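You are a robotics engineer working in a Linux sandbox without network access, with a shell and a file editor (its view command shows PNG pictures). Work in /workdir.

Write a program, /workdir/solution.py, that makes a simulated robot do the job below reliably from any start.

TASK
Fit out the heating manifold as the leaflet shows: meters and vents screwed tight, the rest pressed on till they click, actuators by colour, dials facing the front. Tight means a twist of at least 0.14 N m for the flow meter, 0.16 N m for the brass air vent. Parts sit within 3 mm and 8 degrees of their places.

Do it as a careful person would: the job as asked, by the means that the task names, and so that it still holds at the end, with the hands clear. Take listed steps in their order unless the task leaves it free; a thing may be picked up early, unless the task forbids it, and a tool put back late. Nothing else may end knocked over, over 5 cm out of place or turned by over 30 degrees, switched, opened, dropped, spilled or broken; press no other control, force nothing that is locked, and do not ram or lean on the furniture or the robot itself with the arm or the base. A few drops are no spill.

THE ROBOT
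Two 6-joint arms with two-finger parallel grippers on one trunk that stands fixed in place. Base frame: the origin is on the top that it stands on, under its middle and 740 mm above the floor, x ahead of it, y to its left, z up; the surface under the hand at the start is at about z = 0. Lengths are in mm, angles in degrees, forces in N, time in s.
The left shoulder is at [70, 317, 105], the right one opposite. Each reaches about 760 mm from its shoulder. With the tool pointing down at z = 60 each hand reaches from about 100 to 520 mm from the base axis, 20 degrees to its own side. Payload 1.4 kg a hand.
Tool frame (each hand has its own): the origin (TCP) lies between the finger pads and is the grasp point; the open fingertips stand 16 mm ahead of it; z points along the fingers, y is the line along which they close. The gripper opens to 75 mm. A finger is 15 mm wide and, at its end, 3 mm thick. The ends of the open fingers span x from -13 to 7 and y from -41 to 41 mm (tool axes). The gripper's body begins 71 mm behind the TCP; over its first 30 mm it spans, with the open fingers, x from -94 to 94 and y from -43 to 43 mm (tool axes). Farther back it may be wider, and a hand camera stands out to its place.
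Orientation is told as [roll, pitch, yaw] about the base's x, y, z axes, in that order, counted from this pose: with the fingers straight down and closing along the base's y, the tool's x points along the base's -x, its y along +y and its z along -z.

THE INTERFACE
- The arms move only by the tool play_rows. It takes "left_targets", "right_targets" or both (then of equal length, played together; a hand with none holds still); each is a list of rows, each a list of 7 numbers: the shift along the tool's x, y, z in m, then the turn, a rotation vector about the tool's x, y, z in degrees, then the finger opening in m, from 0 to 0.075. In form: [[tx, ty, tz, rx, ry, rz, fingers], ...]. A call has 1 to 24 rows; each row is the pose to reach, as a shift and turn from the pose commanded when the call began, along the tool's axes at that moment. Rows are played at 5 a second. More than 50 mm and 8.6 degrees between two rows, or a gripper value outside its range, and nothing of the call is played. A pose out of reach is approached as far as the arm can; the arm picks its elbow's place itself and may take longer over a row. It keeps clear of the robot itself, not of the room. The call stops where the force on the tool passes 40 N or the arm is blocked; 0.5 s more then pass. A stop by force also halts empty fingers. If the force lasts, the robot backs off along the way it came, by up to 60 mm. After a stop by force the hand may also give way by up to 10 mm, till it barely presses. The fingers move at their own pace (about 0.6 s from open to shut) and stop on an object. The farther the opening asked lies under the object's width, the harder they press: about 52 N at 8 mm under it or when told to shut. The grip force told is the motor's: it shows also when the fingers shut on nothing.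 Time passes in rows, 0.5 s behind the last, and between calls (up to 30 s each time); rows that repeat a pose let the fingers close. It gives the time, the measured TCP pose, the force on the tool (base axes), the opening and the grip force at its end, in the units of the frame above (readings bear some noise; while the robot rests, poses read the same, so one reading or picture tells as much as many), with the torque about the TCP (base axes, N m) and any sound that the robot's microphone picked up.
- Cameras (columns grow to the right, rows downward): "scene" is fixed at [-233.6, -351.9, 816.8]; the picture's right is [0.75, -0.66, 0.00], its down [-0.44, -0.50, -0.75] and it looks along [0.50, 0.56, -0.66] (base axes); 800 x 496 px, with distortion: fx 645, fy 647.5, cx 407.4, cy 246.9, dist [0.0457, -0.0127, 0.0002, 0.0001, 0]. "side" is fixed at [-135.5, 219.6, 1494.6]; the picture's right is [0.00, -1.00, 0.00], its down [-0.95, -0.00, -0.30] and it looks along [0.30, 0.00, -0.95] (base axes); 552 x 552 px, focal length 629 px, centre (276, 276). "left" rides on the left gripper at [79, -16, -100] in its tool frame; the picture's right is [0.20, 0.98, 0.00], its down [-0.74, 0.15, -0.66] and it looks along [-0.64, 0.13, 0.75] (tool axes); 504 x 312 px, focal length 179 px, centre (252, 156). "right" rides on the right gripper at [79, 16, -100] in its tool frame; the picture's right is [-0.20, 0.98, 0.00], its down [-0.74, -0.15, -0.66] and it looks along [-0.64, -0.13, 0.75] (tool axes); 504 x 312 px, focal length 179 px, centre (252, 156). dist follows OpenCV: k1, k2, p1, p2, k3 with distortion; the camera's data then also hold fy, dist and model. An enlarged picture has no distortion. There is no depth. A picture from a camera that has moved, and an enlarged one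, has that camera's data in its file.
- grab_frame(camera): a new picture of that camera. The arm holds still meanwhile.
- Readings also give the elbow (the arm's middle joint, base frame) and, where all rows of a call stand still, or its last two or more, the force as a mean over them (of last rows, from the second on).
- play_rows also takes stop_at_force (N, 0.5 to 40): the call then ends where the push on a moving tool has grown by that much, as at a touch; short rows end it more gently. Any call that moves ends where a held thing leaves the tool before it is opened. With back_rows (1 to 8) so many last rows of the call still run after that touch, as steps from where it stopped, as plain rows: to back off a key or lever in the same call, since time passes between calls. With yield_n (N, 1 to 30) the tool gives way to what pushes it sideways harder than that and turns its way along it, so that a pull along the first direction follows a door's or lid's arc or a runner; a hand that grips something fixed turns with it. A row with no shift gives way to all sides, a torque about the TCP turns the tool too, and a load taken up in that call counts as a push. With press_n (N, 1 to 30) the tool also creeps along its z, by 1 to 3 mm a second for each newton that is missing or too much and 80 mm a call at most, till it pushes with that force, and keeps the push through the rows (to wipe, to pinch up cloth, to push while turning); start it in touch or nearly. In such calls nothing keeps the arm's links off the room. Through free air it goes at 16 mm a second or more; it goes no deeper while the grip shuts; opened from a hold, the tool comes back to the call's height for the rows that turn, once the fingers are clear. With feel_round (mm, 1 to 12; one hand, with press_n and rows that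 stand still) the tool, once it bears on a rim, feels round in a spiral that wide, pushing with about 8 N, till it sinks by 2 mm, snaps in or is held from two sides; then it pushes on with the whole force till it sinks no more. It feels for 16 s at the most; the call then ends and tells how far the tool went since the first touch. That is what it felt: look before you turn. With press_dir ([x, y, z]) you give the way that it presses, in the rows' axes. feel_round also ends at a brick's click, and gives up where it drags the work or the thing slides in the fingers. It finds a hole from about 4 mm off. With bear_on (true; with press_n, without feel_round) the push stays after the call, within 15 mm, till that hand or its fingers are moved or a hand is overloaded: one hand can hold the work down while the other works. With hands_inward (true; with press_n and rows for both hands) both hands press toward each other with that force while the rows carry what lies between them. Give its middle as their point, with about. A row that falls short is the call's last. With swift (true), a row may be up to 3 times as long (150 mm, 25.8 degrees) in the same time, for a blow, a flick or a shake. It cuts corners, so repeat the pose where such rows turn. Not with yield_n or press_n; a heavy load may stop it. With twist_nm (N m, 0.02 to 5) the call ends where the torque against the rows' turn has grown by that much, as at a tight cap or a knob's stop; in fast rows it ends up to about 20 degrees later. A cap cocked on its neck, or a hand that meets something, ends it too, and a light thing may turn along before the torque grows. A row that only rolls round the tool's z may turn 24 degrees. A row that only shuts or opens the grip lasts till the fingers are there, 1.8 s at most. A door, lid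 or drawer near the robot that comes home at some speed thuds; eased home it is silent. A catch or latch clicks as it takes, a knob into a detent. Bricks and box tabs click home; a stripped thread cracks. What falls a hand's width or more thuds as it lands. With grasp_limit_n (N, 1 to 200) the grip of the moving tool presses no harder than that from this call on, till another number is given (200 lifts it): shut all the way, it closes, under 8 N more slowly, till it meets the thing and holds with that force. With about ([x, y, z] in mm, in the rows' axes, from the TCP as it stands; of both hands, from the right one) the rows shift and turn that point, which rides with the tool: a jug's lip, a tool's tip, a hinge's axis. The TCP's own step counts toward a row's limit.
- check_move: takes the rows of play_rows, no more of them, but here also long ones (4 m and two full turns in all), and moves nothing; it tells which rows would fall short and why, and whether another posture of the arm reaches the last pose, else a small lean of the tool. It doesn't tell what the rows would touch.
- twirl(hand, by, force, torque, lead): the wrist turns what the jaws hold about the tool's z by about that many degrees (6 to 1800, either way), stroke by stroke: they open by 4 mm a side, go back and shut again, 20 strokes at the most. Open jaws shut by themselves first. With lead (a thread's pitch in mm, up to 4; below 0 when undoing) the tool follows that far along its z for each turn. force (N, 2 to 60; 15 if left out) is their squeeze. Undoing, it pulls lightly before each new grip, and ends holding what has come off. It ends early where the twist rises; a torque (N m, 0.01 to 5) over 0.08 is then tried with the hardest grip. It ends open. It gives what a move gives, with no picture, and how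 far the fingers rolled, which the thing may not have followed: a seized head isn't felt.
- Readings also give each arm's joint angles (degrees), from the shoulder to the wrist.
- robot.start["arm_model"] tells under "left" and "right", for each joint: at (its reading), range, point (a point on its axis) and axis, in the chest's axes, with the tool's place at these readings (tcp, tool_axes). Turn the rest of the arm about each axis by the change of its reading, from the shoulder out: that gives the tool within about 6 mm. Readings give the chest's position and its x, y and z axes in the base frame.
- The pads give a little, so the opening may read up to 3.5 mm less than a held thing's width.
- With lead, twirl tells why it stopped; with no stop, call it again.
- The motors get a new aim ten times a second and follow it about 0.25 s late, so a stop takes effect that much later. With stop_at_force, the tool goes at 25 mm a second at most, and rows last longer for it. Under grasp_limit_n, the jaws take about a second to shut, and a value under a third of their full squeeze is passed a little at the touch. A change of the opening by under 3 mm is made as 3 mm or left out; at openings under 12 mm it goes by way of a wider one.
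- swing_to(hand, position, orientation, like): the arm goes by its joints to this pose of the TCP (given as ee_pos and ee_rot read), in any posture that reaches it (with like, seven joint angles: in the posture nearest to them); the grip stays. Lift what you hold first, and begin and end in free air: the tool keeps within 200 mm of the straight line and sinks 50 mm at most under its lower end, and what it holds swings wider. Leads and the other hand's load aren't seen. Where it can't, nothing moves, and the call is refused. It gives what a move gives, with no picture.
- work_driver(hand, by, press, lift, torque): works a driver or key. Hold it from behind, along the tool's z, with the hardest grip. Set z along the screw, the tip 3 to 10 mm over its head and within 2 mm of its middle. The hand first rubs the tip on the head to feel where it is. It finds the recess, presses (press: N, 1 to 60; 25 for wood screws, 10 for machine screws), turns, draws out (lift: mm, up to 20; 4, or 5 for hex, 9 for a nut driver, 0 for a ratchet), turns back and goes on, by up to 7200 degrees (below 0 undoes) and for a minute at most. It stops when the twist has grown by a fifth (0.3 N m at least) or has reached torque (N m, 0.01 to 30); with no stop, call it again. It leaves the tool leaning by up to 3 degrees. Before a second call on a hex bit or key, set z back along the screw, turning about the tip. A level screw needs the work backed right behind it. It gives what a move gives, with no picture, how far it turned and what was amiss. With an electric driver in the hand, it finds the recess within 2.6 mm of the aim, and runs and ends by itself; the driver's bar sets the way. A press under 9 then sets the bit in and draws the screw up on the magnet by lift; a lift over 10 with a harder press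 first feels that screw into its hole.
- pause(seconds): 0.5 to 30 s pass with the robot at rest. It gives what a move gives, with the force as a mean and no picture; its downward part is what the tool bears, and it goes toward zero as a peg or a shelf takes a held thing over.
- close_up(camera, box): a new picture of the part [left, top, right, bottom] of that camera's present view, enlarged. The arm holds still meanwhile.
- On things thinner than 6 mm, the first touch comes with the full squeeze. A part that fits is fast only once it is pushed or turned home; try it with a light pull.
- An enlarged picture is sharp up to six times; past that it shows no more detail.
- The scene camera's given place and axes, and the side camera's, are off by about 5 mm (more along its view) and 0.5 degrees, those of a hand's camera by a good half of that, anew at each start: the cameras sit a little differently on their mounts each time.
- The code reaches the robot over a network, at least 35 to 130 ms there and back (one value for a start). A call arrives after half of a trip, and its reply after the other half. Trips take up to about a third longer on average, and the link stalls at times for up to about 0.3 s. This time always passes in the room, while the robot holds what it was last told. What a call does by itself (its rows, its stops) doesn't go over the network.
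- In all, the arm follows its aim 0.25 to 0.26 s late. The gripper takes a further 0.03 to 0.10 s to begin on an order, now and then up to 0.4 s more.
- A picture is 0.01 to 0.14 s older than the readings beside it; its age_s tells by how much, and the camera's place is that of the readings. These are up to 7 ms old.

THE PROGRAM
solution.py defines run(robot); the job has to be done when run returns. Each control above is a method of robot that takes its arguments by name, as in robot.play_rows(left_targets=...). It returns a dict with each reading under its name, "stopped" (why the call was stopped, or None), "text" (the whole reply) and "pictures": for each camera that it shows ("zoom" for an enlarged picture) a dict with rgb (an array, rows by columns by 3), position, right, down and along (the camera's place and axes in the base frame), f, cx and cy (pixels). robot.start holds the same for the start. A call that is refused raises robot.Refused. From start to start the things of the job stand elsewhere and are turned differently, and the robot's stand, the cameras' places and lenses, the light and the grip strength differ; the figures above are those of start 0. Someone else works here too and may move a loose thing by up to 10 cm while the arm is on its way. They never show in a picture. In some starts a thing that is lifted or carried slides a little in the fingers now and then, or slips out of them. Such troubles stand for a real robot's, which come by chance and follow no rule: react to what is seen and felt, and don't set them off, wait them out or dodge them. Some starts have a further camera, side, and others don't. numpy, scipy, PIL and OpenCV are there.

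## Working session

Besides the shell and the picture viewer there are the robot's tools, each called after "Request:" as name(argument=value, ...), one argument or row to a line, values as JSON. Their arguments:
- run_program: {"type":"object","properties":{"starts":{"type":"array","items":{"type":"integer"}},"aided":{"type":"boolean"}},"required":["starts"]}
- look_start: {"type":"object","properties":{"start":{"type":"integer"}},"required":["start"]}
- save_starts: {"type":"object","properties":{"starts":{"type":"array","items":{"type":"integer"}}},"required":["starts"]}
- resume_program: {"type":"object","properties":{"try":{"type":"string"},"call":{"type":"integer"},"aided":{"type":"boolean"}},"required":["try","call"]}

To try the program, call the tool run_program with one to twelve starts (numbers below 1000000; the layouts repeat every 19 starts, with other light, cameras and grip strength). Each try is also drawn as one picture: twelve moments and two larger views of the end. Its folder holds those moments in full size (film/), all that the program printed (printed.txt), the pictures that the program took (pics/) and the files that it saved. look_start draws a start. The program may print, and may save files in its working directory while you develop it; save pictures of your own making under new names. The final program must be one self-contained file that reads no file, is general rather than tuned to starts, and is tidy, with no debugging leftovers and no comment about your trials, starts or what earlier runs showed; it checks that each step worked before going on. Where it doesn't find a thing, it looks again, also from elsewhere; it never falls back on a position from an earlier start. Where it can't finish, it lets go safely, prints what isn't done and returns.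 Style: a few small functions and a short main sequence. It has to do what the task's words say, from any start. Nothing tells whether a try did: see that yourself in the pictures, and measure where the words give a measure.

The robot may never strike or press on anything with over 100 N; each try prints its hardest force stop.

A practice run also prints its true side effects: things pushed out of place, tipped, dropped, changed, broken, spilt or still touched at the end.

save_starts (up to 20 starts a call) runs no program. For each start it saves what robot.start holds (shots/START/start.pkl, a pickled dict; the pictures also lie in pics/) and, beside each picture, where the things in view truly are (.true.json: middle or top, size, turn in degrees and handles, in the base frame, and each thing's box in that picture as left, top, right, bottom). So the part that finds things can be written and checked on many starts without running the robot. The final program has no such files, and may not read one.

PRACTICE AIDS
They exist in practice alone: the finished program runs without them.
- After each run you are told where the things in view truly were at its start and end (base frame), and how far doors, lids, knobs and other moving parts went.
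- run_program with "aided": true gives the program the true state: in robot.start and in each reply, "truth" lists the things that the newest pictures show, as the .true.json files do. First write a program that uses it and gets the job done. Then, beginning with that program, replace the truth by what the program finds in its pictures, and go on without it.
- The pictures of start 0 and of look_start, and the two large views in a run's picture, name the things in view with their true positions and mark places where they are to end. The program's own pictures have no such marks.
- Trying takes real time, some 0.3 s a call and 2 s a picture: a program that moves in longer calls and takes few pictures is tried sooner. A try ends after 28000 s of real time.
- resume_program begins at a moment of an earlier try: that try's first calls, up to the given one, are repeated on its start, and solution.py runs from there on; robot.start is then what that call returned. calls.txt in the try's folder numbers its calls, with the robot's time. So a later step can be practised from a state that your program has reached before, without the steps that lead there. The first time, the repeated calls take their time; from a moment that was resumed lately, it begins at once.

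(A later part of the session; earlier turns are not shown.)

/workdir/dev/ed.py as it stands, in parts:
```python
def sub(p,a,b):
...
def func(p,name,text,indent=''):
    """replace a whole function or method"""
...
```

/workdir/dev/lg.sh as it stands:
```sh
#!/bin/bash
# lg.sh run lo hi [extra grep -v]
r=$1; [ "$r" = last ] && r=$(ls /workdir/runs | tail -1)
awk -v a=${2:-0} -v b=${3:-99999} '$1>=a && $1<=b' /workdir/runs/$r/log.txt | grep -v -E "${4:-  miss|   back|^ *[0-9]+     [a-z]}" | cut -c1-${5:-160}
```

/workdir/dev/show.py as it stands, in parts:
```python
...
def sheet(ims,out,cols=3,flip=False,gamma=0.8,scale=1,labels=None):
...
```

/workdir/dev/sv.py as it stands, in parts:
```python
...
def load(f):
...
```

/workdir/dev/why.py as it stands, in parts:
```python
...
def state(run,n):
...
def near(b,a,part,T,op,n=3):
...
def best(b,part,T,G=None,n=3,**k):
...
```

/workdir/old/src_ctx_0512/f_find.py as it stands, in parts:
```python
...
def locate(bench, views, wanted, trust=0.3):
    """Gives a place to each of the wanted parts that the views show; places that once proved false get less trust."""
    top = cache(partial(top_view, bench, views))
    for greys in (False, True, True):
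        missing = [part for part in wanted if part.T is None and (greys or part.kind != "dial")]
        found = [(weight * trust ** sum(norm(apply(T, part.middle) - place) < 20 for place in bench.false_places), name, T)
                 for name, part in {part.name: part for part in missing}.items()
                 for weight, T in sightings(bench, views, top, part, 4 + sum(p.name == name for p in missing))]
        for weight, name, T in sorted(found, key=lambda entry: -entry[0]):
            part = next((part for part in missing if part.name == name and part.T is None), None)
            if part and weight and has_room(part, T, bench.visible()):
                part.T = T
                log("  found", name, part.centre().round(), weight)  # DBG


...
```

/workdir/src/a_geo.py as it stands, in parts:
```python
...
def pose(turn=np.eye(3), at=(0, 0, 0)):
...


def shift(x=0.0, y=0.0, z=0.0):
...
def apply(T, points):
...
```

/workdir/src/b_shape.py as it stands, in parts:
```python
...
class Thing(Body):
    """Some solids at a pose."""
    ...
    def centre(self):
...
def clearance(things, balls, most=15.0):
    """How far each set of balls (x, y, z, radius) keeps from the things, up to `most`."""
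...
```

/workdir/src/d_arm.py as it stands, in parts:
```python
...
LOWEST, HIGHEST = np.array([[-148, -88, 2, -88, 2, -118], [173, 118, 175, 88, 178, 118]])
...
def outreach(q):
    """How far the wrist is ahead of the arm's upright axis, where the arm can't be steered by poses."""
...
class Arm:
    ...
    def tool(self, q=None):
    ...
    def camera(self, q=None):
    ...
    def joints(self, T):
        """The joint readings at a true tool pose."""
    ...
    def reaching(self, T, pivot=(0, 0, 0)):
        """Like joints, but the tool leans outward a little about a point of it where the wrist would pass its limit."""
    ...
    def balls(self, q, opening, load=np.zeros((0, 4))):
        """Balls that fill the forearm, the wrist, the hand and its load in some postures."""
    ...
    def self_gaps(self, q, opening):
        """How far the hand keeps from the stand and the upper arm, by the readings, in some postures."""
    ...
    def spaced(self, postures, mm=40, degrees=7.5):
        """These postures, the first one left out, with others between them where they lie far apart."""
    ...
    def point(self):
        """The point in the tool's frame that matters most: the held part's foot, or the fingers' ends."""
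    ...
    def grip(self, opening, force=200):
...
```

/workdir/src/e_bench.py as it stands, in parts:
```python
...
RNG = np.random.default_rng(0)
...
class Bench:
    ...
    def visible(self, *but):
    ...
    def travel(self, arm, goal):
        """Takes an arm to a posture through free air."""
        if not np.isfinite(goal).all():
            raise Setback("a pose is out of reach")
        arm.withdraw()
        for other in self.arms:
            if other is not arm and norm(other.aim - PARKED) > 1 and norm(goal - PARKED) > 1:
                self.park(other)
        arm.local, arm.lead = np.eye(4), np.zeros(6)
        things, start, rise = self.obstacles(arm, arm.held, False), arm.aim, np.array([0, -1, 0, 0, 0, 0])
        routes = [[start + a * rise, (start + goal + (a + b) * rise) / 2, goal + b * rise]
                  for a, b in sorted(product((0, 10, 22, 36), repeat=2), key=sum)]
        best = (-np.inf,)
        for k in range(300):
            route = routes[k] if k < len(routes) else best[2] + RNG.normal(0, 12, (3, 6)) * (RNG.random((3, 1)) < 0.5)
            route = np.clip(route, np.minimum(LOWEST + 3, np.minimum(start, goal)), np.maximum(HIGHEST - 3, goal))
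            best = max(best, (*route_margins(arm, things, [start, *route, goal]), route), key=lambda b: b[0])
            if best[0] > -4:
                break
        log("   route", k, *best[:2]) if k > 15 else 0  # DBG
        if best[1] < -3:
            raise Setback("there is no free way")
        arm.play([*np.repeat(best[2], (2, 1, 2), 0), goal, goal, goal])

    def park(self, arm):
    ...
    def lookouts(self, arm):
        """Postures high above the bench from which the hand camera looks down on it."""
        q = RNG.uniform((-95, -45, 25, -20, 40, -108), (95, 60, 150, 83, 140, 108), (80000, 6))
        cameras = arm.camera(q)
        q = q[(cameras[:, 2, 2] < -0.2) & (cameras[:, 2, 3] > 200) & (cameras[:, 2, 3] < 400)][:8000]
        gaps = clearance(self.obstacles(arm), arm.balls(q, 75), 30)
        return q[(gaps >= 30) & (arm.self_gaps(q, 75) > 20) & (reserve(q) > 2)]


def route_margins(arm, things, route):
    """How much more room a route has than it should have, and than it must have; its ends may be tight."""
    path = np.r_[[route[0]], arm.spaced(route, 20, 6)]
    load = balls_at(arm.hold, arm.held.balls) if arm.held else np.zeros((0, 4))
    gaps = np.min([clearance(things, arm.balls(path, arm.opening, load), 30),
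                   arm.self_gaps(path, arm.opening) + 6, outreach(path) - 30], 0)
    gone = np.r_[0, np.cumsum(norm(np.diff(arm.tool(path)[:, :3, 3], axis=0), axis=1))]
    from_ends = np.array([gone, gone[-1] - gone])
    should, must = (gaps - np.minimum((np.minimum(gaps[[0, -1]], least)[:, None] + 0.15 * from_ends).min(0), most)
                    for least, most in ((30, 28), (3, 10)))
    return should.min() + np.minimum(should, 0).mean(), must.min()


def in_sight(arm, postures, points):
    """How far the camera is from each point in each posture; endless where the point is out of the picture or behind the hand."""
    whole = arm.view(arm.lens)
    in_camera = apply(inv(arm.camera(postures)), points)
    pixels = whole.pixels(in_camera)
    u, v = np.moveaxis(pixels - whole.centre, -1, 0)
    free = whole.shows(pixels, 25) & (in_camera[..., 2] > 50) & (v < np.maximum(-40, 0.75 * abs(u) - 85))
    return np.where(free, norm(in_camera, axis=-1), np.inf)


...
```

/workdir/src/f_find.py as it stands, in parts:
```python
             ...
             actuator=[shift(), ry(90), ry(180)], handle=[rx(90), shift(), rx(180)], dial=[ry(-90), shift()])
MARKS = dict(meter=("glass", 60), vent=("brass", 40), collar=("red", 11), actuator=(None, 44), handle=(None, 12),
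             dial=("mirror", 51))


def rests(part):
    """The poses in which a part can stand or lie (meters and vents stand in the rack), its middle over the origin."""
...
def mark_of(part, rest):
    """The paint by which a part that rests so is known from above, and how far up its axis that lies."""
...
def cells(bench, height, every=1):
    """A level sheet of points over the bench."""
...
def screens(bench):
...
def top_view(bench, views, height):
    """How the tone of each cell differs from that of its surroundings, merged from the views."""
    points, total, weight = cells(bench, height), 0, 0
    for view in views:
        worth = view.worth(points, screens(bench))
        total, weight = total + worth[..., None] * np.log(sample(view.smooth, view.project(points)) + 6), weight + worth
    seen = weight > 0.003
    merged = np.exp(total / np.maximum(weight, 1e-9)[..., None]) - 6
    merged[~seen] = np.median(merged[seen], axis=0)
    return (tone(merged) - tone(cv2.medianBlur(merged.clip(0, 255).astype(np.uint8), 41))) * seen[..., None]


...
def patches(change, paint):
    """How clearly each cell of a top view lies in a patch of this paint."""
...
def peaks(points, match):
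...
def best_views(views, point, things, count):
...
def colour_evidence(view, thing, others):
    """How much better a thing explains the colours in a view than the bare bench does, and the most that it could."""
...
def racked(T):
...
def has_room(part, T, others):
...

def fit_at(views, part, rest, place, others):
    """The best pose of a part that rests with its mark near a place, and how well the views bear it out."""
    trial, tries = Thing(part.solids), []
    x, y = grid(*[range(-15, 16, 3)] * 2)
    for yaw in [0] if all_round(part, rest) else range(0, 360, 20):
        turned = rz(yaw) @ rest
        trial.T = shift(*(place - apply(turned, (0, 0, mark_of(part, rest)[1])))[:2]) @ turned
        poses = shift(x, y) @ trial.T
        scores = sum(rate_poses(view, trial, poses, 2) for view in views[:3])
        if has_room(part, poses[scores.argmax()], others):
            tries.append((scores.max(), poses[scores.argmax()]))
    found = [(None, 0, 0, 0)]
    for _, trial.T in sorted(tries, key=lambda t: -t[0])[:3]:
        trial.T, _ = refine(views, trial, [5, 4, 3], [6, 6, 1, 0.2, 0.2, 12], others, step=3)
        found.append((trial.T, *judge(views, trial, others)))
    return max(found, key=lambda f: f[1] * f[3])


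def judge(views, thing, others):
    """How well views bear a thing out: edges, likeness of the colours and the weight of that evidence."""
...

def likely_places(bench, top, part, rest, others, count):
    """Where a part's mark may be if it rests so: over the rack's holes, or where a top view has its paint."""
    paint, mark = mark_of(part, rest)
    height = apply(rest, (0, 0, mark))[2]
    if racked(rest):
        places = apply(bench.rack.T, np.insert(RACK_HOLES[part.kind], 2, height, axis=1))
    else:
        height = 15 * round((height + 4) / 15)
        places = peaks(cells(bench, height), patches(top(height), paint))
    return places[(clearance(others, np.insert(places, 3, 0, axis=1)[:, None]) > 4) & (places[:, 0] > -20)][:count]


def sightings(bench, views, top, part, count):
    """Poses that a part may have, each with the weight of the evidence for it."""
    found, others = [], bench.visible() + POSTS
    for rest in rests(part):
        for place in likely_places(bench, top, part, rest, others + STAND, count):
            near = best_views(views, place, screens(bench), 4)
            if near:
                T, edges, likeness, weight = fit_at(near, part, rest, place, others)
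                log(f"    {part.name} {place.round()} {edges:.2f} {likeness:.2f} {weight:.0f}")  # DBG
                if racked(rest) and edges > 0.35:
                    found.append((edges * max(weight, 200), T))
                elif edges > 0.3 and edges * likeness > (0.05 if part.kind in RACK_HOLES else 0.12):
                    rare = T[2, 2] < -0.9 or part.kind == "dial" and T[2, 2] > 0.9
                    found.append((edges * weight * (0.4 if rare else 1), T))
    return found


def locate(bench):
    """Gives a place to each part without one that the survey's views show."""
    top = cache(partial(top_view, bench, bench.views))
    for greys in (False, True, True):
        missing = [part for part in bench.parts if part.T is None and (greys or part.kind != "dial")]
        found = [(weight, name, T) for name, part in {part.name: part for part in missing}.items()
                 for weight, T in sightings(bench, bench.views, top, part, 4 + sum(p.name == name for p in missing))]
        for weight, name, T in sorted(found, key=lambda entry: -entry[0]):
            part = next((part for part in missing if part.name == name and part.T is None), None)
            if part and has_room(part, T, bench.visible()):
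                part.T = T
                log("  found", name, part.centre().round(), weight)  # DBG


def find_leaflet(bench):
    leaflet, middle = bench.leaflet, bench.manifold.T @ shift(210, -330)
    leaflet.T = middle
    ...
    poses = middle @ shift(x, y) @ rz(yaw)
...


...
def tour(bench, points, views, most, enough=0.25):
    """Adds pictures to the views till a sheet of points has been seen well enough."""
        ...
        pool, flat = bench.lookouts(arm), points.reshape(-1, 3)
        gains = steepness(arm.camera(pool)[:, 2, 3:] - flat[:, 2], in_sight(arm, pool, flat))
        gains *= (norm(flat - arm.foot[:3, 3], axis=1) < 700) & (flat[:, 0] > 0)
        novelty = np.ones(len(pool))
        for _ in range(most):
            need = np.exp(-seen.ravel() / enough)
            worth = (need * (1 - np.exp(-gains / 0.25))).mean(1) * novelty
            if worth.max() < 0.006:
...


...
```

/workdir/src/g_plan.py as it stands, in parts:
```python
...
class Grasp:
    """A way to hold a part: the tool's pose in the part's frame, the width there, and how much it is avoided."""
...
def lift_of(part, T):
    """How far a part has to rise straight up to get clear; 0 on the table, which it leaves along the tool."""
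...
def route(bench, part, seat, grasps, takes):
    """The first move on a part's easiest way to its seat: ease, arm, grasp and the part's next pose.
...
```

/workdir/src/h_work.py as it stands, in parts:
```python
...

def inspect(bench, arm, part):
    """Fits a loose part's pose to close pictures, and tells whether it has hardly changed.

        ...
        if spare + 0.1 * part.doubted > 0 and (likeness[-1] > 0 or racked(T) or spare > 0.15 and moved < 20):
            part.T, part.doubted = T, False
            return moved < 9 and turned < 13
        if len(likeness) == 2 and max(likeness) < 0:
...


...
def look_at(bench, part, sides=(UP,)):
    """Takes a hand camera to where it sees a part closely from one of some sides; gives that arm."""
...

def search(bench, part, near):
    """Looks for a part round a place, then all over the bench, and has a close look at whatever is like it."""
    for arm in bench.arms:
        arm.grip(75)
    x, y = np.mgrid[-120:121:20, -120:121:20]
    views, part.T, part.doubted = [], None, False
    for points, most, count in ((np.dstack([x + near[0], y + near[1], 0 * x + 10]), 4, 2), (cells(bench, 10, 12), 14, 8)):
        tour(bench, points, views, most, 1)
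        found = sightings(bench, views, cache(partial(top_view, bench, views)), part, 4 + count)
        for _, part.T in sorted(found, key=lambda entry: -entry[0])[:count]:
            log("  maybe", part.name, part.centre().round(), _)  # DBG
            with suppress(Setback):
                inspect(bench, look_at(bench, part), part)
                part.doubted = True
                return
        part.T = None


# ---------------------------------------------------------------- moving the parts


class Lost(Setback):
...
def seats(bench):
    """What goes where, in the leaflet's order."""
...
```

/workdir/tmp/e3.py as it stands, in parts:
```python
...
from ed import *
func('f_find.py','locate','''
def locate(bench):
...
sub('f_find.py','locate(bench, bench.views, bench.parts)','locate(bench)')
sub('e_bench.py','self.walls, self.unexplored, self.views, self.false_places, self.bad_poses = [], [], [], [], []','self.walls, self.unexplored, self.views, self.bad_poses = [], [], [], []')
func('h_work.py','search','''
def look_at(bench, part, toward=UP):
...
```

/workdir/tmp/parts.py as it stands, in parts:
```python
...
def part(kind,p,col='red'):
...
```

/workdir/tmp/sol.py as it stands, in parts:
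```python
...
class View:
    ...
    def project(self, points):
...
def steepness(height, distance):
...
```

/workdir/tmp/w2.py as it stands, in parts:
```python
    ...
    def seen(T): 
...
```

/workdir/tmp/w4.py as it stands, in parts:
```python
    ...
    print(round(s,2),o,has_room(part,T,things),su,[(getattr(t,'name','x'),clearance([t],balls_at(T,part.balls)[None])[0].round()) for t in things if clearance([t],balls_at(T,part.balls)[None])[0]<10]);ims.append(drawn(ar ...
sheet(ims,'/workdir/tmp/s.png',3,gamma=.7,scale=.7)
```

```bash
cd /workdir; dmesg 2>/dev/null | tail -3 | cut -c1-200; free -m | head -2; cat > tmp/t10.py <<'E'
import sys;sys.path[:0]=['/workdir/dev']
from why import *
import re
class Stop(Exception): pass
def prof(run,n):
    b=state(run,n);a=next((a for a in b.arms if a.held),None)
    if not a: return
    S=seats(b);seat=S[b.step][1];p=a.held
    takes=np.array([[20 if o is a else -99] for o in b.arms]);P=route(b,p,seat,[Grasp(inv(a.hold),a.grasp.width)],takes)[3]
    goal=a.reaching(shift(z=lift_of(p,P))@P@inv(a.hold),a.point()) if P[2,3]>75 else a.reaching(P@inv(a.hold)@shift(z=-BACK))
    def play(ps,**k):
        st=a.spaced([a.aim,*ps]);T=a.tool(st)@a.hold;z=apply(T,p.points)[...,2].min(1);c=apply(T,p.middle)
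        print('   ',p.centre()[:2].round(),'->',P[:3,3].round(),'z',' '.join(f'{v:.0f}' for v in z),'| step',norm(np.diff(c,axis=0),axis=1).max().round())
    a.play=play;a.way_out=None
    for o in b.arms:
        if o is not a: o.aim=PARKED.copy();o.q=PARKED.copy()
    b.travel(a,goal)
if __name__=='__main__':
  import io,contextlib
  for run in sys.argv[1:]:
    for l in open(f'runs/{run}/log.txt'):
        if ' deliver ' in l:
            n=int(l.split()[0]);f=[f for f in sorted(glob.glob(f'/workdir/runs/{run}/states/*')) if int(f.split('/')[-1][:4])<=n][-1]
            if 'actuator' in f:
                o=io.StringIO()
                with contextlib.redirect_stdout(o): prof(run,n)
                print(n,o.getvalue().strip().split('\n')[-1])
E
python tmp/t10.py 057_start77 058_start105 058_start110
```

```text
               total        used        free      shared  buff/cache   available
Mem:            3984         378        2947          13         899        3606
944     [327. 577.] -> [179.  71.   0.] z 63 92 122 154 187 220 255 289 323 357 391 391 384 377 371 364 358 352 347 341 336 331 326 321 317 312 308 304 301 297 294 291 288 283 277 272 266 260 253 246 239 232 224 216 208 199 190 190 168 144 119 93 66 40 40 40 | step 41.0
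967     [179.  80.] -> [366. 403. 129.] z 63 92 122 122 131 139 148 156 164 172 181 189 197 204 212 220 227 234 242 249 256 263 269 276 276 250 223 195 166 166 166 | step 32.0
1004     [349. 792.] -> [221. 658.  21.] z 32 32 36 40 45 50 55 61 67 73 78 84 90 96 103 110 116 123 129 136 144 151 159 168 177 177 141 104 67 31 31 31 | step 37.0
1028     [188. 680.] -> [ 204. -121.    0.] z 71 107 143 178 178 178 179 180 180 181 181 182 183 184 185 186 187 188 190 192 194 196 198 201 204 207 211 214 218 222 226 229 233 237 241 245 250 254 254 222 189 156 122 88 54 20 20 20 | step 36.0
1053     [ 190. -119.] -> [367. 353. 129.] z 64 98 98 111 123 135 147 158 169 180 190 199 209 219 228 236 244 251 257 263 263 232 200 166 166 166 | step 39.0
1113     [431. 549.] -> [221. 658.  21.] z 47 71 98 128 160 195 195 202 208 214 220 224 228 232 250 268 286 305 323 340 340 303 265 226 186 146 107 68 31 31 31 | step 42.0
1147     [188. 900.] -> [297. 672.  21.] z 29 29 32 35 38 41 45 48 52 56 60 65 69 74 80 85 90 95 100 100 65 31 31 31 | step 35.0
1171     [251. 666.] -> [367. 303. 129.] z 65 99 99 115 130 145 159 173 186 199 213 226 238 249 259 269 269 236 202 166 166 166 | step 41.0
1206     [242. 629.] -> [297. 672.  21.] z 33 33 33 33 33 33 34 34 35 36 37 38 38 38 38 38 | step 5.0
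1230     [251. 665.] -> [367. 303. 129.] z 67 105 142 178 178 183 186 189 193 197 202 208 214 222 231 241 252 263 275 287 299 310 310 286 259 230 199 166 166 166 | step 38.0
1286     [429. 638.] -> [367. 253. 129.] z 62 90 118 118 130 141 152 162 172 182 191 199 208 215 223 229 236 242 247 253 258 262 266 270 270 246 220 194 166 166 166 | step 31.0
907     [333. 545.] -> [169. 689.  21.] z 34 34 34 35 35 36 36 37 37 38 38 38 38 38 | step 32.0
931     [126. 690.] -> [355. 323. 129.] z 30 30 40 50 58 67 75 83 90 98 105 112 119 126 132 140 147 155 164 172 182 191 200 210 220 229 239 248 257 265 265 234 201 166 166 166 | step 40.0
989     [418. 710.] -> [169. 689.  21.] z 26 26 28 30 31 32 33 33 33 32 31 31 31 31 31 | step 39.0
1015     [117. 685.] -> [143. 689.   0.] z 29 29 33 38 41 44 46 47 48 48 48 47 46 45 44 44 44 45 46 48 51 55 60 66 71 75 75 47 20 20 20 | step 29.0
1041     [135. 677.] -> [355. 273. 129.] z 33 33 51 68 85 101 117 133 149 164 181 197 212 226 240 253 265 265 242 217 192 165 165 165 | step 40.0
933     [287. 124.] -> [325. 407.  21.] z 28 28 45 62 78 93 108 123 137 152 168 185 203 221 241 262 283 283 253 223 192 160 128 97 67 38 38 38 | step 35.0
957     [351. 370.] -> [381. -77. 129.] z 53 75 75 78 82 88 95 104 114 127 143 158 176 195 216 238 262 285 309 334 334 303 270 236 201 166 166 166 | step 38.0
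1012     [271. 232.] -> [ 381. -127.  129.] z 29 29 63 98 133 169 205 241 277 312 347 382 415 447 479 508 537 563 588 611 631 594 555 516 477 438 400 363 328 296 265 238 213 213 211 206 197 183 166 166 166 | step 40.0
1094     [389. 133.] -> [120.  49.   0.] z 65 96 128 159 159 156 153 150 146 143 139 136 132 128 124 124 95 67 39 39 39 | step 33.0
1188     [117.  38.] -> [ 381. -177.  129.] z 61 87 87 103 119 135 151 167 183 201 219 237 254 271 271 246 220 193 165 165 165 | step 39.0
1221     [374. 181.] -> [ 381. -227.  129.] z 63 97 130 164 197 230 230 230 231 233 234 235 237 238 240 242 245 249 253 258 264 264 233 201 166 166 166 | step 39.0
1265     [330. 256.] -> [144. -71.   0.] z 57 84 111 137 163 163 162 161 159 158 156 153 150 147 143 140 137 133 130 128 125 123 122 121 120 121 122 123 126 129 132 136 140 144 144 113 82 51 20 20 20 | step 33.0
1292     [122. -78.] -> [ 381. -227.  129.] z 49 65 65 83 100 118 136 153 170 187 204 220 236 251 266 266 234 200 165 165 165 | step 40.0
```

```bash
cd /workdir; grep -E "found|actuator \[" runs/062_start8/log.txt | awk '$1<200' | grep -v "0.00 0.00" | grep -E "found|yellow|orange" | cut -c1-90 | tail -42
```

```text
 121     yellow actuator [369. 547.  45.] 0.61 0.14 170
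 121     yellow actuator [426. 736.  45.] 0.23 0.01 13
 121     yellow actuator [450. 550.  45.] 0.23 0.17 145
 121     orange actuator [366. 550.  45.] 0.63 0.41 463
 121     orange actuator [426. 736.  45.] 0.23 0.06 55
 121     orange actuator [450. 550.  45.] 0.23 0.21 173
 121   found collar [423. 639.  11.] 422.22
 121   found green actuator [471. 396.  26.] 401.92
 121   found collar [183. 359.  11.] 399.65
 121   found purple actuator [467. 551.  22.] 399.25
 121   found blue handle [580. 312.   9.] 379.99
 121   found collar [501. 662.  11.] 368.62
 121   found collar [155. 623.  11.] 329.62
 121   found orange actuator [372. 564.  27.] 293.95
 121   found red handle [270. 574.   9.] 240.13
 121     yellow actuator [426. 736.  45.] 0.23 0.01 13
 121   found dial [465. -35.   8.] 275.19
 121   found dial [452. 789.   8.] 188.95
 190     yellow actuator [357. 565.  45.] 0.63 0.07 79
 190     yellow actuator [423. 736.  45.] 0.25 0.05 50
 190     yellow actuator [456. 550.  45.] 0.20 0.13 114
 190     orange actuator [357. 562.  45.] 0.66 0.36 380
 190     orange actuator [423. 736.  45.] 0.25 0.09 88
 190     orange actuator [456. 550.  45.] 0.21 0.17 140
 190     orange actuator [437. -32.  45.] 0.14 0.01 12
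 190   found blue handle [579. 312.   9.] 604.91
 190   found purple actuator [467. 549.  22.] 566.24
 190   found collar [502. 660.  11.] 520.93
 190   found collar [423. 638.  11.] 401.78
 190   found green actuator [471. 395.  26.] 358.19
 190   found collar [182. 360.  11.] 345.59
 190   found collar [155. 623.  11.] 318.83
 190   found red handle [270. 574.   9.] 262.59
 190   found orange actuator [371. 562.  27.] 249.94
 190     yellow actuator [423. 736.  45.] 0.25 0.05 50
 190   found dial [468. -37.   7.] 367.78
 190   found dial [451. 767.   7.] 180.01
```

```bash
cd /workdir; grep -E "yellow actuator \[" runs/062_start8/log.txt | awk '$1==121' | cut -c1-90 | head -24; ls runs/062_start8/states | head -3; cat dev/sv.py | head -30
```

```text
 121     yellow actuator [369. 547.  45.] 0.61 0.14 170
 121     yellow actuator [372. 559.  30.] 0.00 0.00 0
 121     yellow actuator [426. 736.  45.] 0.23 0.01 13
 121     yellow actuator [ 707. -365.   45.] 0.00 0.00 0
 121     yellow actuator [548. 310.  45.] 0.00 0.00 0
 121     yellow actuator [450. 550.  45.] 0.23 0.17 145
 121     yellow actuator [476. 397.  45.] 0.00 0.00 0
 121     yellow actuator [426. 736.  45.] 0.23 0.01 13
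 121     yellow actuator [ 707. -365.   45.] 0.00 0.00 0
 121     yellow actuator [548. 310.  45.] 0.00 0.00 0
 121     yellow actuator [450. 550.  45.] 0.00 0.00 0
 121     yellow actuator [422. -29.  45.] 0.00 0.00 0
 121     yellow actuator [426. 736.  45.] 0.00 0.00 0
 121     yellow actuator [ 707. -365.   45.] 0.00 0.00 0
 121     yellow actuator [548. 310.  45.] 0.00 0.00 0
 121     yellow actuator [450. 550.  45.] 0.00 0.00 0
 121     yellow actuator [422. -29.  45.] 0.00 0.00 0
0190_green_actuator.pkl
0190_survey.pkl
0205_green_actuator.pkl
import sys,pickle,glob,json,time
sys.path[:0]=['/workdir/src','/workdir/dev']
from f_find import *
from show import sheet
import dbg
def load(f):
    b=pickle.load(open(f,'rb'))
    for v in b.views: v.smooth=cv2.GaussianBlur(v.rgb.astype(np.float32),(0,0),0.8)
    return b
def surveyed(s): return load(sorted(glob.glob(f'/workdir/runs/*_start{s}/states/*_survey.pkl'))[-1])
def topimg(b,h=14,views=None,k=2):
    P=cells(b,h);tot=0;W=1e-9
    for v in views or b.views:
        w=v.worth(P,[b.manifold]);tot=tot+w[...,None]*np.log(sample(v.smooth,v.project(P))+6);W=W+w
    im=np.clip(np.exp(tot/W[...,None])*1.3,0,255).astype(np.uint8)
    im[(W>0.003)!=cv2.erode((W>0.003)*1.0,np.ones((3,3)))]=(0,0,255);im[(W>0.1)!=cv2.erode((W>0.1)*1.0,np.ones((3,3)))]=(0,255,0)
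    im=cv2.resize(im,None,fx=k,fy=k)
    for t in b.visible(b.manifold):
        for s in t.solids:
            u=(apply(inv(b.manifold.T)@t.T,s.points)-(-340,-640,0))[:,1::-1]/CELL*k+k/2
            cv2.polylines(im,[cv2.convexHull(u.astype(np.int32))],True,(0,255,255) if s.paint in('white','wood','mirror') else (255,255,255))
    return im[::-1,::-1]
```

```bash
cd /workdir; cat > tmp/t12.py <<'E'
import sys;sys.path[:0]=['/workdir/dev']
from sv import *
b=load('runs/062_start8/states/0190_survey.pkl');P=np.array([435,766,21.])
ims=[]
for v in best_views(b.views,P,screens(b),4):
    u=v.project(P).astype(int);im=np.pad(v.rgb,((40,40),(40,40),(0,0)))[u[1]:u[1]+80,u[0]:u[0]+80];ims.append(cv2.resize(im,(300,300),interpolation=cv2.INTER_CUBIC)[::-1,::-1])
for h in (30,45):
    C=cells(b,h);t=top_view(b,b.views,h);i,j=np.unravel_index(norm(C[...,:2]-P[:2],axis=-1).argmin(),C.shape[:2])
    for paint in ('yellow','orange'):
        m=patches(t,paint)[i-25:i+25,j-25:j+25];print(h,paint,m.max().round(2))
        ims.append(cv2.resize(np.dstack([np.clip(128+m*400,0,255).astype(np.uint8)]*3),(300,300))[::-1,::-1])
sheet(ims,'/workdir/tmp/s.png',4)
for v in best_views(b.views,P,screens(b),4):
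    for r in (76-90,76+90,76,256):
        p=next(p for p in b.parts if p.name=='yellow actuator');T=shift(435,766)@rz(r)@rests(p)[1]
        print(r,np.round(judge([v],Thing(p.solids,T),[]),2),end=' | ')
    print()
E
python tmp/t12.py
```

```text
30 yellow -0.09
30 orange -0.12
45 yellow 0.14
45 orange 0.07
-14 [  0.2  -0.1 -78.5] | 166 [   0.2   -0.1 -165. ] | 76 [  0.5   0.5 417.2] | 256 [   0.1   -0.5 -607.6] | 
-14 [  0.1  -0.1 -65.8] | 166 [   0.2   -0.2 -294.2] | 76 [  0.6   0.6 730.6] | 256 [  -0.1   -0.6 -790.5] | 
-14 [  0.1  -0.  -32.2] | 166 [   0.3   -0.2 -242.9] | 76 [  0.6   0.6 631.2] | 256 [  -0.1   -0.5 -720. ] | 
-14 [  0.1  -0.  -10. ] | 166 [   0.3   -0.2 -320.2] | 76 [  0.6   0.6 619.4] | 256 [  -0.1   -0.5 -642.7] | 
```

View /workdir/tmp/s.png

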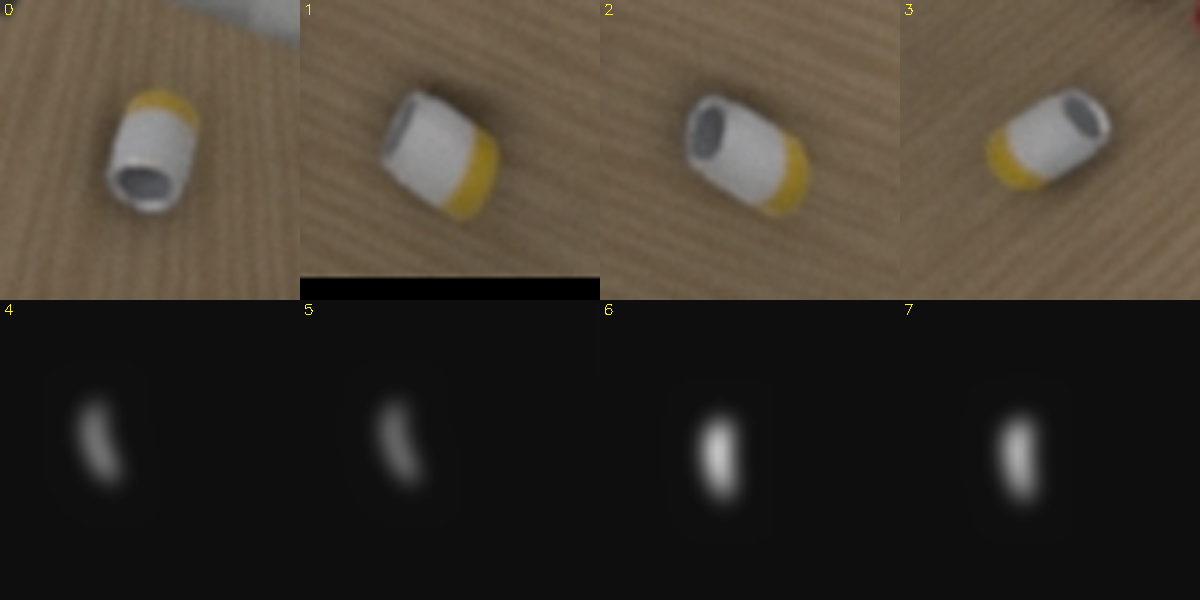

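```bash
cd /workdir; cat > tmp/e.py <<'E'
import sys;sys.path[:0]=['/workdir/dev']
from ed import *
# marks
sub('f_find.py','''MARKS = dict(meter=("glass", 60), vent=("brass", 40), collar=("red", 11), actuator=(None, 44), handle=(None, 12),
             dial=("mirror", 51))
''','''# The paints by which a part is spotted (None is its own colour, "mirror" any grey), and how far up its axis they lie.
MARKS = dict(meter={"glass": 60}, vent={"brass": 40}, collar={"red": 11}, actuator={None: 44, "mirror": 14},
             handle={None: 12}, dial={"mirror": 51})
''')
func('f_find.py','mark_of','')
sub('f_find.py','''def fit_at(views, part, rest, place, others):
    """The best pose of a part that rests with its mark near a place, and how well the views bear it out."""''',
'''def fit_at(views, part, rest, mark, place, others):
    """The best pose of a part that rests with a mark near a place, and how well the views bear it out."""''')
sub('f_find.py',"(0, 0, mark_of(part, rest)[1])","(0, 0, mark)")
func('f_find.py','likely_places','''
def likely_places(bench, top, part, rest, others, count):
    """A part's marks, and where they may be if it rests so: over the rack's holes, or where a top view has their paint."""
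    for paint, mark in MARKS[part.kind].items():
        height = apply(rest, (0, 0, mark))[2]
        if racked(rest):
            places = apply(bench.rack.T, np.insert(RACK_HOLES[part.kind], 2, height, axis=1))
        else:
            height = 15 * round((height + 4) / 15)
            places = peaks(cells(bench, height), patches(top(height), paint or part.colour))
        free = (clearance(others, np.insert(places, 3, 0, axis=1)[:, None]) > 4) & (places[:, 0] > -20)
        yield from ((mark, place) for place in places[free][:count])
''')
sub('f_find.py',"for place in likely_places(","for mark, place in likely_places(")
sub('f_find.py',"fit_at(near, part, rest, place, others)","fit_at(near, part, rest, mark, place, others)")
sub('f_find.py','''def locate(bench):
    """Gives a place to each part without one that the survey's views show."""
    top = cache(partial(top_view, bench, bench.views))
    for greys in (False, True, True):
        missing = [part for part in bench.parts if part.T is None and (greys or part.kind != "dial")]
''','''def locate(bench, views):
    """Gives a place to each part without one that the views show."""
    top = cache(partial(top_view, bench, views))
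    for greys in (False, True, True):
        missing = [part for part in bench.parts if part.T is None and (greys or part.kind != "dial")]
''')
sub('f_find.py',"sightings(bench, bench.views, top, part, 4 +","sightings(bench, views, top, part, 4 +")
sub('f_find.py',"        locate(bench)\n","        locate(bench, bench.views)\n")
sub('f_find.py',"    points, total, weight = cells(bench, height), 0, 0\n","    points = cells(bench, height)\n    total, weight = np.zeros(points.shape), np.zeros(points.shape[:2])\n")
sub('f_find.py',"merged[~seen] = np.median(merged[seen], axis=0)","merged[~seen] = np.median(merged[seen], axis=0) if seen.any() else PAINTS[\"table\"]")
sub('f_find.py',"        gains = steepness(arm.camera(pool)[:, 2, 3:] - flat[:, 2], in_sight(arm, pool, flat))\n",
"        gains = np.vstack([steepness(arm.camera(some)[:, 2, 3:] - flat[:, 2], in_sight(arm, some, flat)).astype(np.float32)\n                           for some in np.array_split(pool, 16)])\n")
sub('f_find.py',"need = np.exp(-seen.ravel() / enough)\n            worth = (need * (1 - np.exp(-gains / 0.25))).mean(1) * novelty","worth = (1 - np.exp(-gains / 0.25)) @ np.exp(-seen.ravel() / enough) / len(flat) * novelty")
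sub('e_bench.py','''        cameras = arm.camera(q)
''','''        cameras = np.vstack([arm.camera(some) for some in np.split(q, 10)])
''')
# low carry
sub('e_bench.py','''        arm.play([*np.repeat(best[2], (2, 1, 2), 0), goal, goal, goal])
''','''        route = lowered(arm, things, np.array([start, *best[2], goal]), best[0])[1:-1] if arm.held else best[2]
        arm.play([*np.repeat(route, 2, 0), goal, goal, goal])
''')
sub('e_bench.py','''def in_sight(''','''def carrying_risk(arm, route):
    """How long and how high the held part's way is, and how near to the table's edge."""
    shares = np.linspace(0, 1, 5)[1:, None]
    postures = np.vstack([route[0], *(a + (b - a) * shares for a, b in zip(route, route[1:]))])
    places = apply(arm.tool(postures) @ arm.hold, arm.held.middle)
    steps = norm(np.diff(places, axis=0), axis=1) + norm(np.diff(postures, axis=0), axis=1)
    return steps @ (places[1:, 2] + places[:-1, 2] + 40 + 4 * np.maximum(130 - places[1:, 0], 0))


def lowered(arm, things, route, margin):
    """A route changed bit by bit, while it keeps its margin, so that the held part would not fall far."""
    route = np.insert(route, range(1, len(route)), (route[1:] + route[:-1]) / 2, 0)
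    risk = carrying_risk(arm, route)
    for _ in range(900):
        trial, k = route.copy(), RNG.integers(1, len(route) - 1)
        q = trial[k] + ((trial[k - 1] + trial[k + 1]) / 2 - trial[k]) * RNG.random() * (RNG.random() < 0.4)
        q = arm.joints(shift(*RNG.normal((0, 0, -0.5), 1) * RNG.choice((12, 30, 60))) @ arm.tool(q))
        trial[k] = np.clip(q + RNG.normal(0, 4, 6) * (RNG.random() < 0.3), LOWEST + (3, 3, 20, 3, 8, 3), HIGHEST - (3, 3, 3, 3, 8, 3))
        if carrying_risk(arm, trial) < risk and route_margins(arm, things, trial)[0] > min(margin, -4):
            route, risk = trial, carrying_risk(arm, trial)
    return route


def in_sight(''')
E
python tmp/e.py; cat > tmp/t13.py <<'E'
exec(open('/workdir/tmp/t10.py').read().split("if __name__")[0])
import time,io,contextlib
for run,n in [('057_start77',944),('057_start77',967),('057_start77',1028),('057_start77',1053),('057_start77',1113),('057_start77',1230),('058_start105',1041),('058_start110',957),('058_start110',1012),('058_start110',1221)]:
    t=time.time();o=io.StringIO()
    with contextlib.redirect_stdout(o): prof(run,n)
    print(f'{time.time()-t:.0f}s',o.getvalue().strip().split('\n')[-1])
E
python tmp/t13.py
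```

```text
6s     [327. 577.] -> [179.  71.   0.] z 62 88 115 115 121 124 126 125 125 135 144 153 161 169 177 177 177 178 178 179 179 180 180 181 181 178 175 173 171 169 167 165 163 163 145 126 107 88 88 79 71 63 56 56 51 46 40 40 40 | step 32.0
2s     [179.  80.] -> [366. 403. 129.] z 38 43 43 68 92 92 110 128 145 145 153 161 169 177 185 185 184 183 183 182 182 180 178 175 172 172 170 168 168 169 166 166 166 | step 32.0
8s     [188. 680.] -> [ 204. -121.    0.] z 37 38 41 41 40 39 39 39 57 76 93 111 128 144 144 148 150 153 155 156 157 158 158 158 158 158 159 159 160 161 162 162 162 136 111 86 86 79 72 65 65 42 20 20 20 | step 36.0
3s     [ 190. -119.] -> [367. 353. 129.] z 32 32 42 51 51 52 54 55 55 55 79 103 127 150 173 196 196 207 218 218 210 202 194 194 185 177 177 172 166 166 166 | step 34.0
4s     [431. 549.] -> [221. 658.  21.] z 36 47 58 70 70 78 86 95 104 104 108 113 113 115 117 117 117 118 118 113 109 109 89 70 52 52 43 36 31 31 31 | step 27.0
2s     [251. 665.] -> [367. 303. 129.] z 47 61 61 94 124 124 131 139 147 147 153 162 171 182 195 195 199 204 209 214 214 210 207 206 206 204 203 203 203 190 177 166 166 166 | step 40.0
3s     [135. 677.] -> [355. 273. 129.] z 33 33 20 20 22 22 22 22 22 47 73 97 121 145 145 154 163 172 172 183 194 205 205 202 197 193 193 179 165 165 165 | step 34.0
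3s     [351. 370.] -> [381. -77. 129.] z 31 30 30 34 37 40 40 41 43 46 46 56 68 81 96 96 109 124 141 158 178 178 175 172 172 176 177 177 177 166 166 166 | step 31.0
2s     [271. 232.] -> [ 381. -127.  129.] z 43 57 57 86 115 115 128 140 152 152 170 189 189 191 193 193 198 203 203 202 202 203 203 189 177 166 166 166 | step 34.0
3s     [374. 181.] -> [ 381. -227.  129.] z 52 74 74 105 135 135 151 165 179 179 189 198 206 206 206 206 207 209 209 200 195 195 183 183 175 166 166 166 | step 37.0
```

```bash
cd /workdir; cat > tmp/e.py <<'E'
import sys;sys.path[:0]=['/workdir/dev']
from ed import *
func('e_bench.py','lowered','''
def lowered(arm, things, route):
    """A route changed bit by bit so that the held part would not fall far, with more room for the arm to sag."""
    def cost(route):
        return carrying_risk(arm, route) - 9000 * min(route_margins(arm, things, route, 36)[0] + 3, 0)

    route = np.insert(route, range(1, len(route)), (route[1:] + route[:-1]) / 2, 0)
    least, spare = cost(route), np.array([3, 3, 20, 3, 8, 3])
    for _ in range(900):
        trial, k = route.copy(), RNG.integers(1, len(route) - 1)
        q = trial[k] + ((trial[k - 1] + trial[k + 1]) / 2 - trial[k]) * RNG.random() * (RNG.random() < 0.4)
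        q = arm.joints(shift(*RNG.normal((0, 0, -0.3), 1) * RNG.choice((12, 30, 60))) @ arm.tool(q))
        trial[k] = np.clip(q + RNG.normal(0, 4, 6) * (RNG.random() < 0.3), LOWEST + spare, HIGHEST - spare)
        if carrying_risk(arm, trial) < least:
            least, route = min((least, route), (cost(trial), trial), key=lambda entry: entry[0])
    log("   carry", *route_margins(arm, things, route, 36), apply(arm.tool(route) @ arm.hold, arm.held.middle)[:, 2].round())  # DBG
    return route
''')
sub('e_bench.py',"np.array([start, *best[2], goal]), best[0])[1:-1]","np.array([start, *best[2], goal]))[1:-1]")
sub('e_bench.py',"def route_margins(arm, things, route):","def route_margins(arm, things, route, room=28):")
sub('e_bench.py',"arm.balls(path, arm.opening, load), 30),\n                   arm.self_gaps(path, arm.opening) + 6, outreach(path) - 30], 0)","arm.balls(path, arm.opening, load), room + 2),\n                   arm.self_gaps(path, arm.opening) + room - 22, outreach(path) + room - 58], 0)")
sub('e_bench.py',"((30, 28), (3, 10))","((room + 2, room), (3, 10))")
# colour check, fresh survey
sub('h_work.py','''            part.T, part.doubted = T, False
            return moved''','''            twin = coloured_like(bench, whole, part, T)
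            twin.T, twin.doubted = T, False
            if twin is not part:
                break
            return moved''')
sub('h_work.py','''def inspect(bench, arm, part):''','''def coloured_like(bench, view, part, T):
    """Of the loose parts of a part's kind, the one whose colour a view shows at a pose."""
    twins = [twin for twin in bench.parts if twin.kind == part.kind and not twin.seated]
    others = [thing for thing in bench.visible(part) if thing not in twins or norm(thing.T[:3, 3] - T[:3, 3]) > 30]
    gains = [colour_evidence(view, Thing(twin.solids, T), others)[0] + 15 * (twin is part) for twin in twins]
    log("  colours", *[f"{t.colour}{'*' * (t is part)} {g:.0f}" for t, g in zip(twins, gains)]) if part.colour else 0  # DBG
    return twins[np.argmax(gains)]


def inspect(bench, arm, part):''')
func('h_work.py','search','''
def search(bench, part, near):
    """Looks for a part round a place, then for all loose parts all over the bench, and has a close look at what is like it."""
    for arm in bench.arms:
        arm.grip(75)
    x, y = np.mgrid[-140:141:20, -140:141:20]
    views, part.T, part.doubted = [], None, False
    for points, most, count in ((np.dstack([x + near[0], y + near[1], 0 * x + 10]), 4, 2), (cells(bench, 10, 12), 14, 8)):
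        tour(bench, points, views, most, 1)
        if count > 2:
            locate_anew(bench, views)
            part.T = None
        found = sightings(bench, views, cache(partial(top_view, bench, views)), part, 4 + count)
        for _, part.T in sorted(found, key=lambda entry: -entry[0])[:count]:
            log("  maybe", part.name, part.centre().round(), _)  # DBG
            with suppress(Setback):
                inspect(bench, look_at(bench, part), part)
                part.doubted = True
                return
        part.T = None
''')
sub('f_find.py','''def find_leaflet(''','''def locate_anew(bench, views):
    """Finds the parts on the table afresh, as they may have been moved; one that is not seen keeps its place if that is free."""
    before = {part: part.T for part in bench.parts if part.T is not None and not lift_of(part, part.T)}
    for part in before:
        part.T = None
    locate(bench, views)
    for (part, T), twin in product(before.items(), bench.parts):
        if twin.name == part.name and twin.T is None and has_room(twin, T, bench.visible()):
            twin.T = T


def find_leaflet(''')
sub('f_find.py',"not lift_of(part, part.T)}","not (part.seated or racked(part.T))}")
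E
python tmp/e.py; python tmp/t13.py
```

```text
6s     [327. 577.] -> [179.  71.   0.] z 54 72 89 107 107 120 129 135 135 151 165 177 188 198 206 206 198 190 182 174 167 160 153 146 139 133 133 127 121 115 110 104 104 96 89 81 74 74 74 74 74 74 74 64 53 40 40 40 | step 33.0
2s     [179.  80.] -> [366. 403. 129.] z 40 47 47 66 85 85 111 137 163 163 170 177 183 190 197 197 195 194 192 191 191 184 178 171 171 172 170 170 169 166 166 166 | step 31.0
9s     [188. 680.] -> [ 204. -121.    0.] z 47 57 67 67 95 122 148 173 173 174 175 176 178 179 179 181 184 187 191 195 200 205 205 206 206 207 208 209 210 211 211 194 177 159 159 148 137 126 114 102 102 74 47 20 20 20 | step 39.0
4s     [ 190. -119.] -> [367. 353. 129.] z 29 29 37 37 53 67 81 93 93 116 139 161 183 204 204 210 216 222 222 206 189 189 182 175 175 170 166 166 166 | step 37.0
4s     [431. 549.] -> [221. 658.  21.] z 44 64 83 104 104 111 119 127 136 136 136 137 137 138 139 139 127 116 116 115 115 115 107 107 87 69 54 41 31 31 31 | step 28.0
4s     [251. 665.] -> [367. 303. 129.] z 52 72 72 103 132 132 147 162 177 177 182 188 196 205 205 207 208 210 212 215 215 212 211 211 206 202 198 196 196 186 176 166 166 166 | step 38.0
3s     [135. 677.] -> [355. 273. 129.] z 33 33 33 33 32 31 30 28 28 55 81 106 131 156 156 169 182 194 206 206 206 205 205 205 198 192 192 179 165 165 165 | step 38.0
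2s     [351. 370.] -> [381. -77. 129.] z 38 43 43 47 52 52 59 67 75 75 81 88 96 105 105 119 136 154 174 174 179 182 182 183 183 183 176 166 166 166 | step 37.0
6s     [271. 232.] -> [ 381. -127.  129.] z 40 52 67 82 82 100 116 131 131 141 150 157 157 172 185 197 197 199 201 201 203 205 205 200 197 197 186 175 166 166 166 | step 39.0
4s     [374. 181.] -> [ 381. -227.  129.] z 68 107 107 127 146 164 164 178 190 201 211 211 213 214 215 216 216 209 204 204 203 205 205 196 196 181 166 166 166 | step 40.0
```

```bash
cd /workdir; bash dev/lg.sh 062_start13 139 236 '  miss|   back|route|0.00 0.00|actuator \[.* [0-9]+$' | cut -c1-120 | head -30; echo; bash dev/lg.sh 062_start13 1100 1500 '  miss|   back|route|0.00 0.00|stem rate|   at' | grep -v -E "^ *[0-9]+     dial .* (-|0\.[012])[0-9.]+ \S+ \S+$" | cut -c1-120 | head -50; python dev/pick.py 2>&1 | head -3; cat dev/pick.py
```

```text
 139 !! SETBACK stopped in row 7: the held thing left the tool (injected)
 165   maybe green actuator [502. 569.  21.] 560.11
 168   inspect green actuator 0.12 0.77 [-1.8  2.2  4.4] [ 0.1  0.  -4. ]
 172   inspect green actuator 0.52 0.69 [ 1.6 -4.7  2.6] [0.2 0.  0.6]
 177    at [ -6.3 -13.8 -13.6   3.4  -1.3  -0.2]
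 177 !! SETBACK the fingers are held up
 182   inspect green actuator 0.47 0.62 [-7.3  0.8  1. ] [0.2 0.  0.2]
 187    at [ -3.3  -6.5 -14.5   1.8  -0.9   0.3]
 187 !! SETBACK the fingers are held up
 193   inspect green actuator 0.38 0.63 [-3.  -0.7 -2. ] [ 0.1  0.  -0.1]
 200    at [  7.   13.8 -14.4  -3.5   1.6   0.9]
 200 !! SETBACK the fingers are held up
 206   inspect green actuator 0.40 0.45 [ 3.  -2.8 -0.6] [ 0.2  0.  -2.2]
 211    at [ -9.8 -18.5 -10.8   3.6  -0.9  -3.1]
 211 !! SETBACK the fingers are held up
 216   inspect green actuator 0.55 0.67 [-4.5  5.2  1.2] [0.1 0.  1.2]
 221    at [ -3.9 -10.8 -12.5   2.4  -1.   -0.2]
 221 !! SETBACK the fingers are held up
 226   inspect green actuator 0.46 0.45 [ 0.6 -2.3 -0.9] [ 0.2  0.  -0.2]
 233    at [-9.1 -9.7 -8.7  1.7 -0.9 -1.7]
 234   grip 40.30 for 42 53.90

1102   seat 0.80 [-1.3 -0.5  1. ]
1103   check dial 0.47 [ 0.4 -0.2  0.4  0.2 -0.1  0.5] thought 0.19 print 11.22 eye [-99.  14. 155.]
1103 == dial
1103  pick dial [156.2 104.2   6.8] 6.92 left 29
1108   inspect dial 0.40 0.56 [ 1.   1.7 -0.5] [0.  0.  2.3]
1114   grip 38.20 for 40 53.90
1117   held 0.54 [ 1.2 -0.7  0.5 -1.   0.   1.6] of 0.54 0.54 0.54 0.00
1117  deliver 7.62 [141.4 701.7   7.3]
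1119 !! SETBACK stopped in row 6: the held thing left the tool (injected)
1145     dial [595. 479.  15.] 0.66 0.21 5
1145     dial [450. 393.  60.] 0.46 0.16 2
1145     dial [458. 561.  60.] 0.87 0.44 98
1145     dial [538. 422.  60.] 0.80 0.28 17
1145   maybe dial [457. 548.  35.] 34.19
1148   inspect dial -0.40 -0.93 [ 0.3  0.2 -0. ] [  0.   -0.  -19.4]
1150   inspect dial -0.50 -0.92 [-0.1 -0.5  0. ] [-0.   0.  -0.7]
1150   maybe dial [537. 432.  35.] 5.55
1154   inspect dial -0.40 -0.90 [-4.3  1.9  0. ] [  0.   -0.  -20.6]
1156   inspect dial -0.50 -0.92 [0.3 0.9 0.1] [-0.   0.  -0.5]
1236     dial [461. 633.  60.] 0.74 0.88 221
1236     dial [  79. -360.   60.] 0.34 0.55 230
1236     dial [676. 436.  60.] 0.56 0.62 428
1236     dial [  68. -219.   60.] 0.52 0.41 92
1236     dial [ 520. -396.   60.] 0.51 0.70 184
1236     dial [ 86. 201.  60.] 0.36 0.31 97
1236     dial [ 37. 429.  60.] 0.33 0.13 60
1236     dial [187. 110.  60.] 0.58 0.17 56
1236     dial [ 559. -394.   60.] 0.45 0.73 192
1236   maybe dial [683. 434.  35.] 95.39
1239   inspect dial -0.28 0.59 [ 9.4  5.7 -0.3] [ 0.   0.  -9.6]
1241   inspect dial 0.09 0.65 [12.9  7.1  0.4] [ -0.   -0.  156.5]
1245   stem 0.50 [ -8.8  -6.8  -2.  -26.8  -2.3   3.8] lean 26.84
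1245  pick dial [689.1 426.8  35. ] 8.70 left 24
1249   inspect dial -0.33 -0.32 [ 1.6 -0.5 -1.4] [ 0.  -0.  20.5]
1251   inspect dial -0.14 0.36 [ 59.7  43.1 -27.4] [ 96.9 -36.8  92.7]
1253   inspect dial -0.09 0.01 [ -6.5  -4.9 -10.1] [ -19.3 -100.6 -124.9]
1253  pick dial [682.6 422.   25. ] 7.44 left 26
1257   inspect dial -0.04 0.11 [ 2.9 -2.3 -1.4] [ 0.  -0.   9.7]
1259   inspect dial -0.21 0.11 [ 1.6 -2.4 -1.2] [ 0.  -0.   0.5]
1261   inspect dial -0.08 0.27 [ 0.5 20.5 -1. ] [ 95.9  -0.8 -30.4]
1261 !! SETBACK the dial is not where it was
1275     dial [425. 570.  15.] 0.44 0.28 111
1275     dial [356. 691.  15.] 0.65 0.18 54
1275     dial [439. 552.  60.] 0.55 0.33 128
1275     dial [694. 430.  60.] 0.56 0.56 216
1275     dial [380. 658.  60.] 0.52 0.35 92
1275   maybe dial [423. 597.   7.] 48.66
1279   inspect dial -0.40 -0.95 [ 5.9  1.  -0.3] [ -0.   -0.  -18.9]
1281   inspect dial -0.30 0.37 [23.7 24.7 27.6] [ -29.8  120.  -123.3]
1283   inspect dial -0.22 0.58 [41.7 29.9 24.7] [  -6.1  103.9 -102.2]
Traceback (most recent call last):
  File "/workdir/dev/pick.py", line 9, in <module>
    cols=int(sys.argv[1])
"""pick.py cols run:call[:pattern] ... -> tmp/s.png"""
import sys,glob,cv2
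sys.path.insert(0,'/workdir/dev')
from show import sheet
F=[]
for a in sys.argv[2:]:
    r,c,*p=a.split(':');run=sorted(glob.glob(f'/workdir/runs/*_start{r}'))[-1]
    F+=sorted(glob.glob(f'{run}/snaps/{int(c):04d}_*{p[0] if p else ""}*jpg'))
cols=int(sys.argv[1])
sheet([cv2.imread(f)[...,::-1] for f in F],'/workdir/tmp/s.png',cols,labels=[f.split('/')[-3][9:]+' '+f.split('/')[-1][:-4] for f in F],gamma=0.7,scale=min(1,3/cols)*0.9)
```

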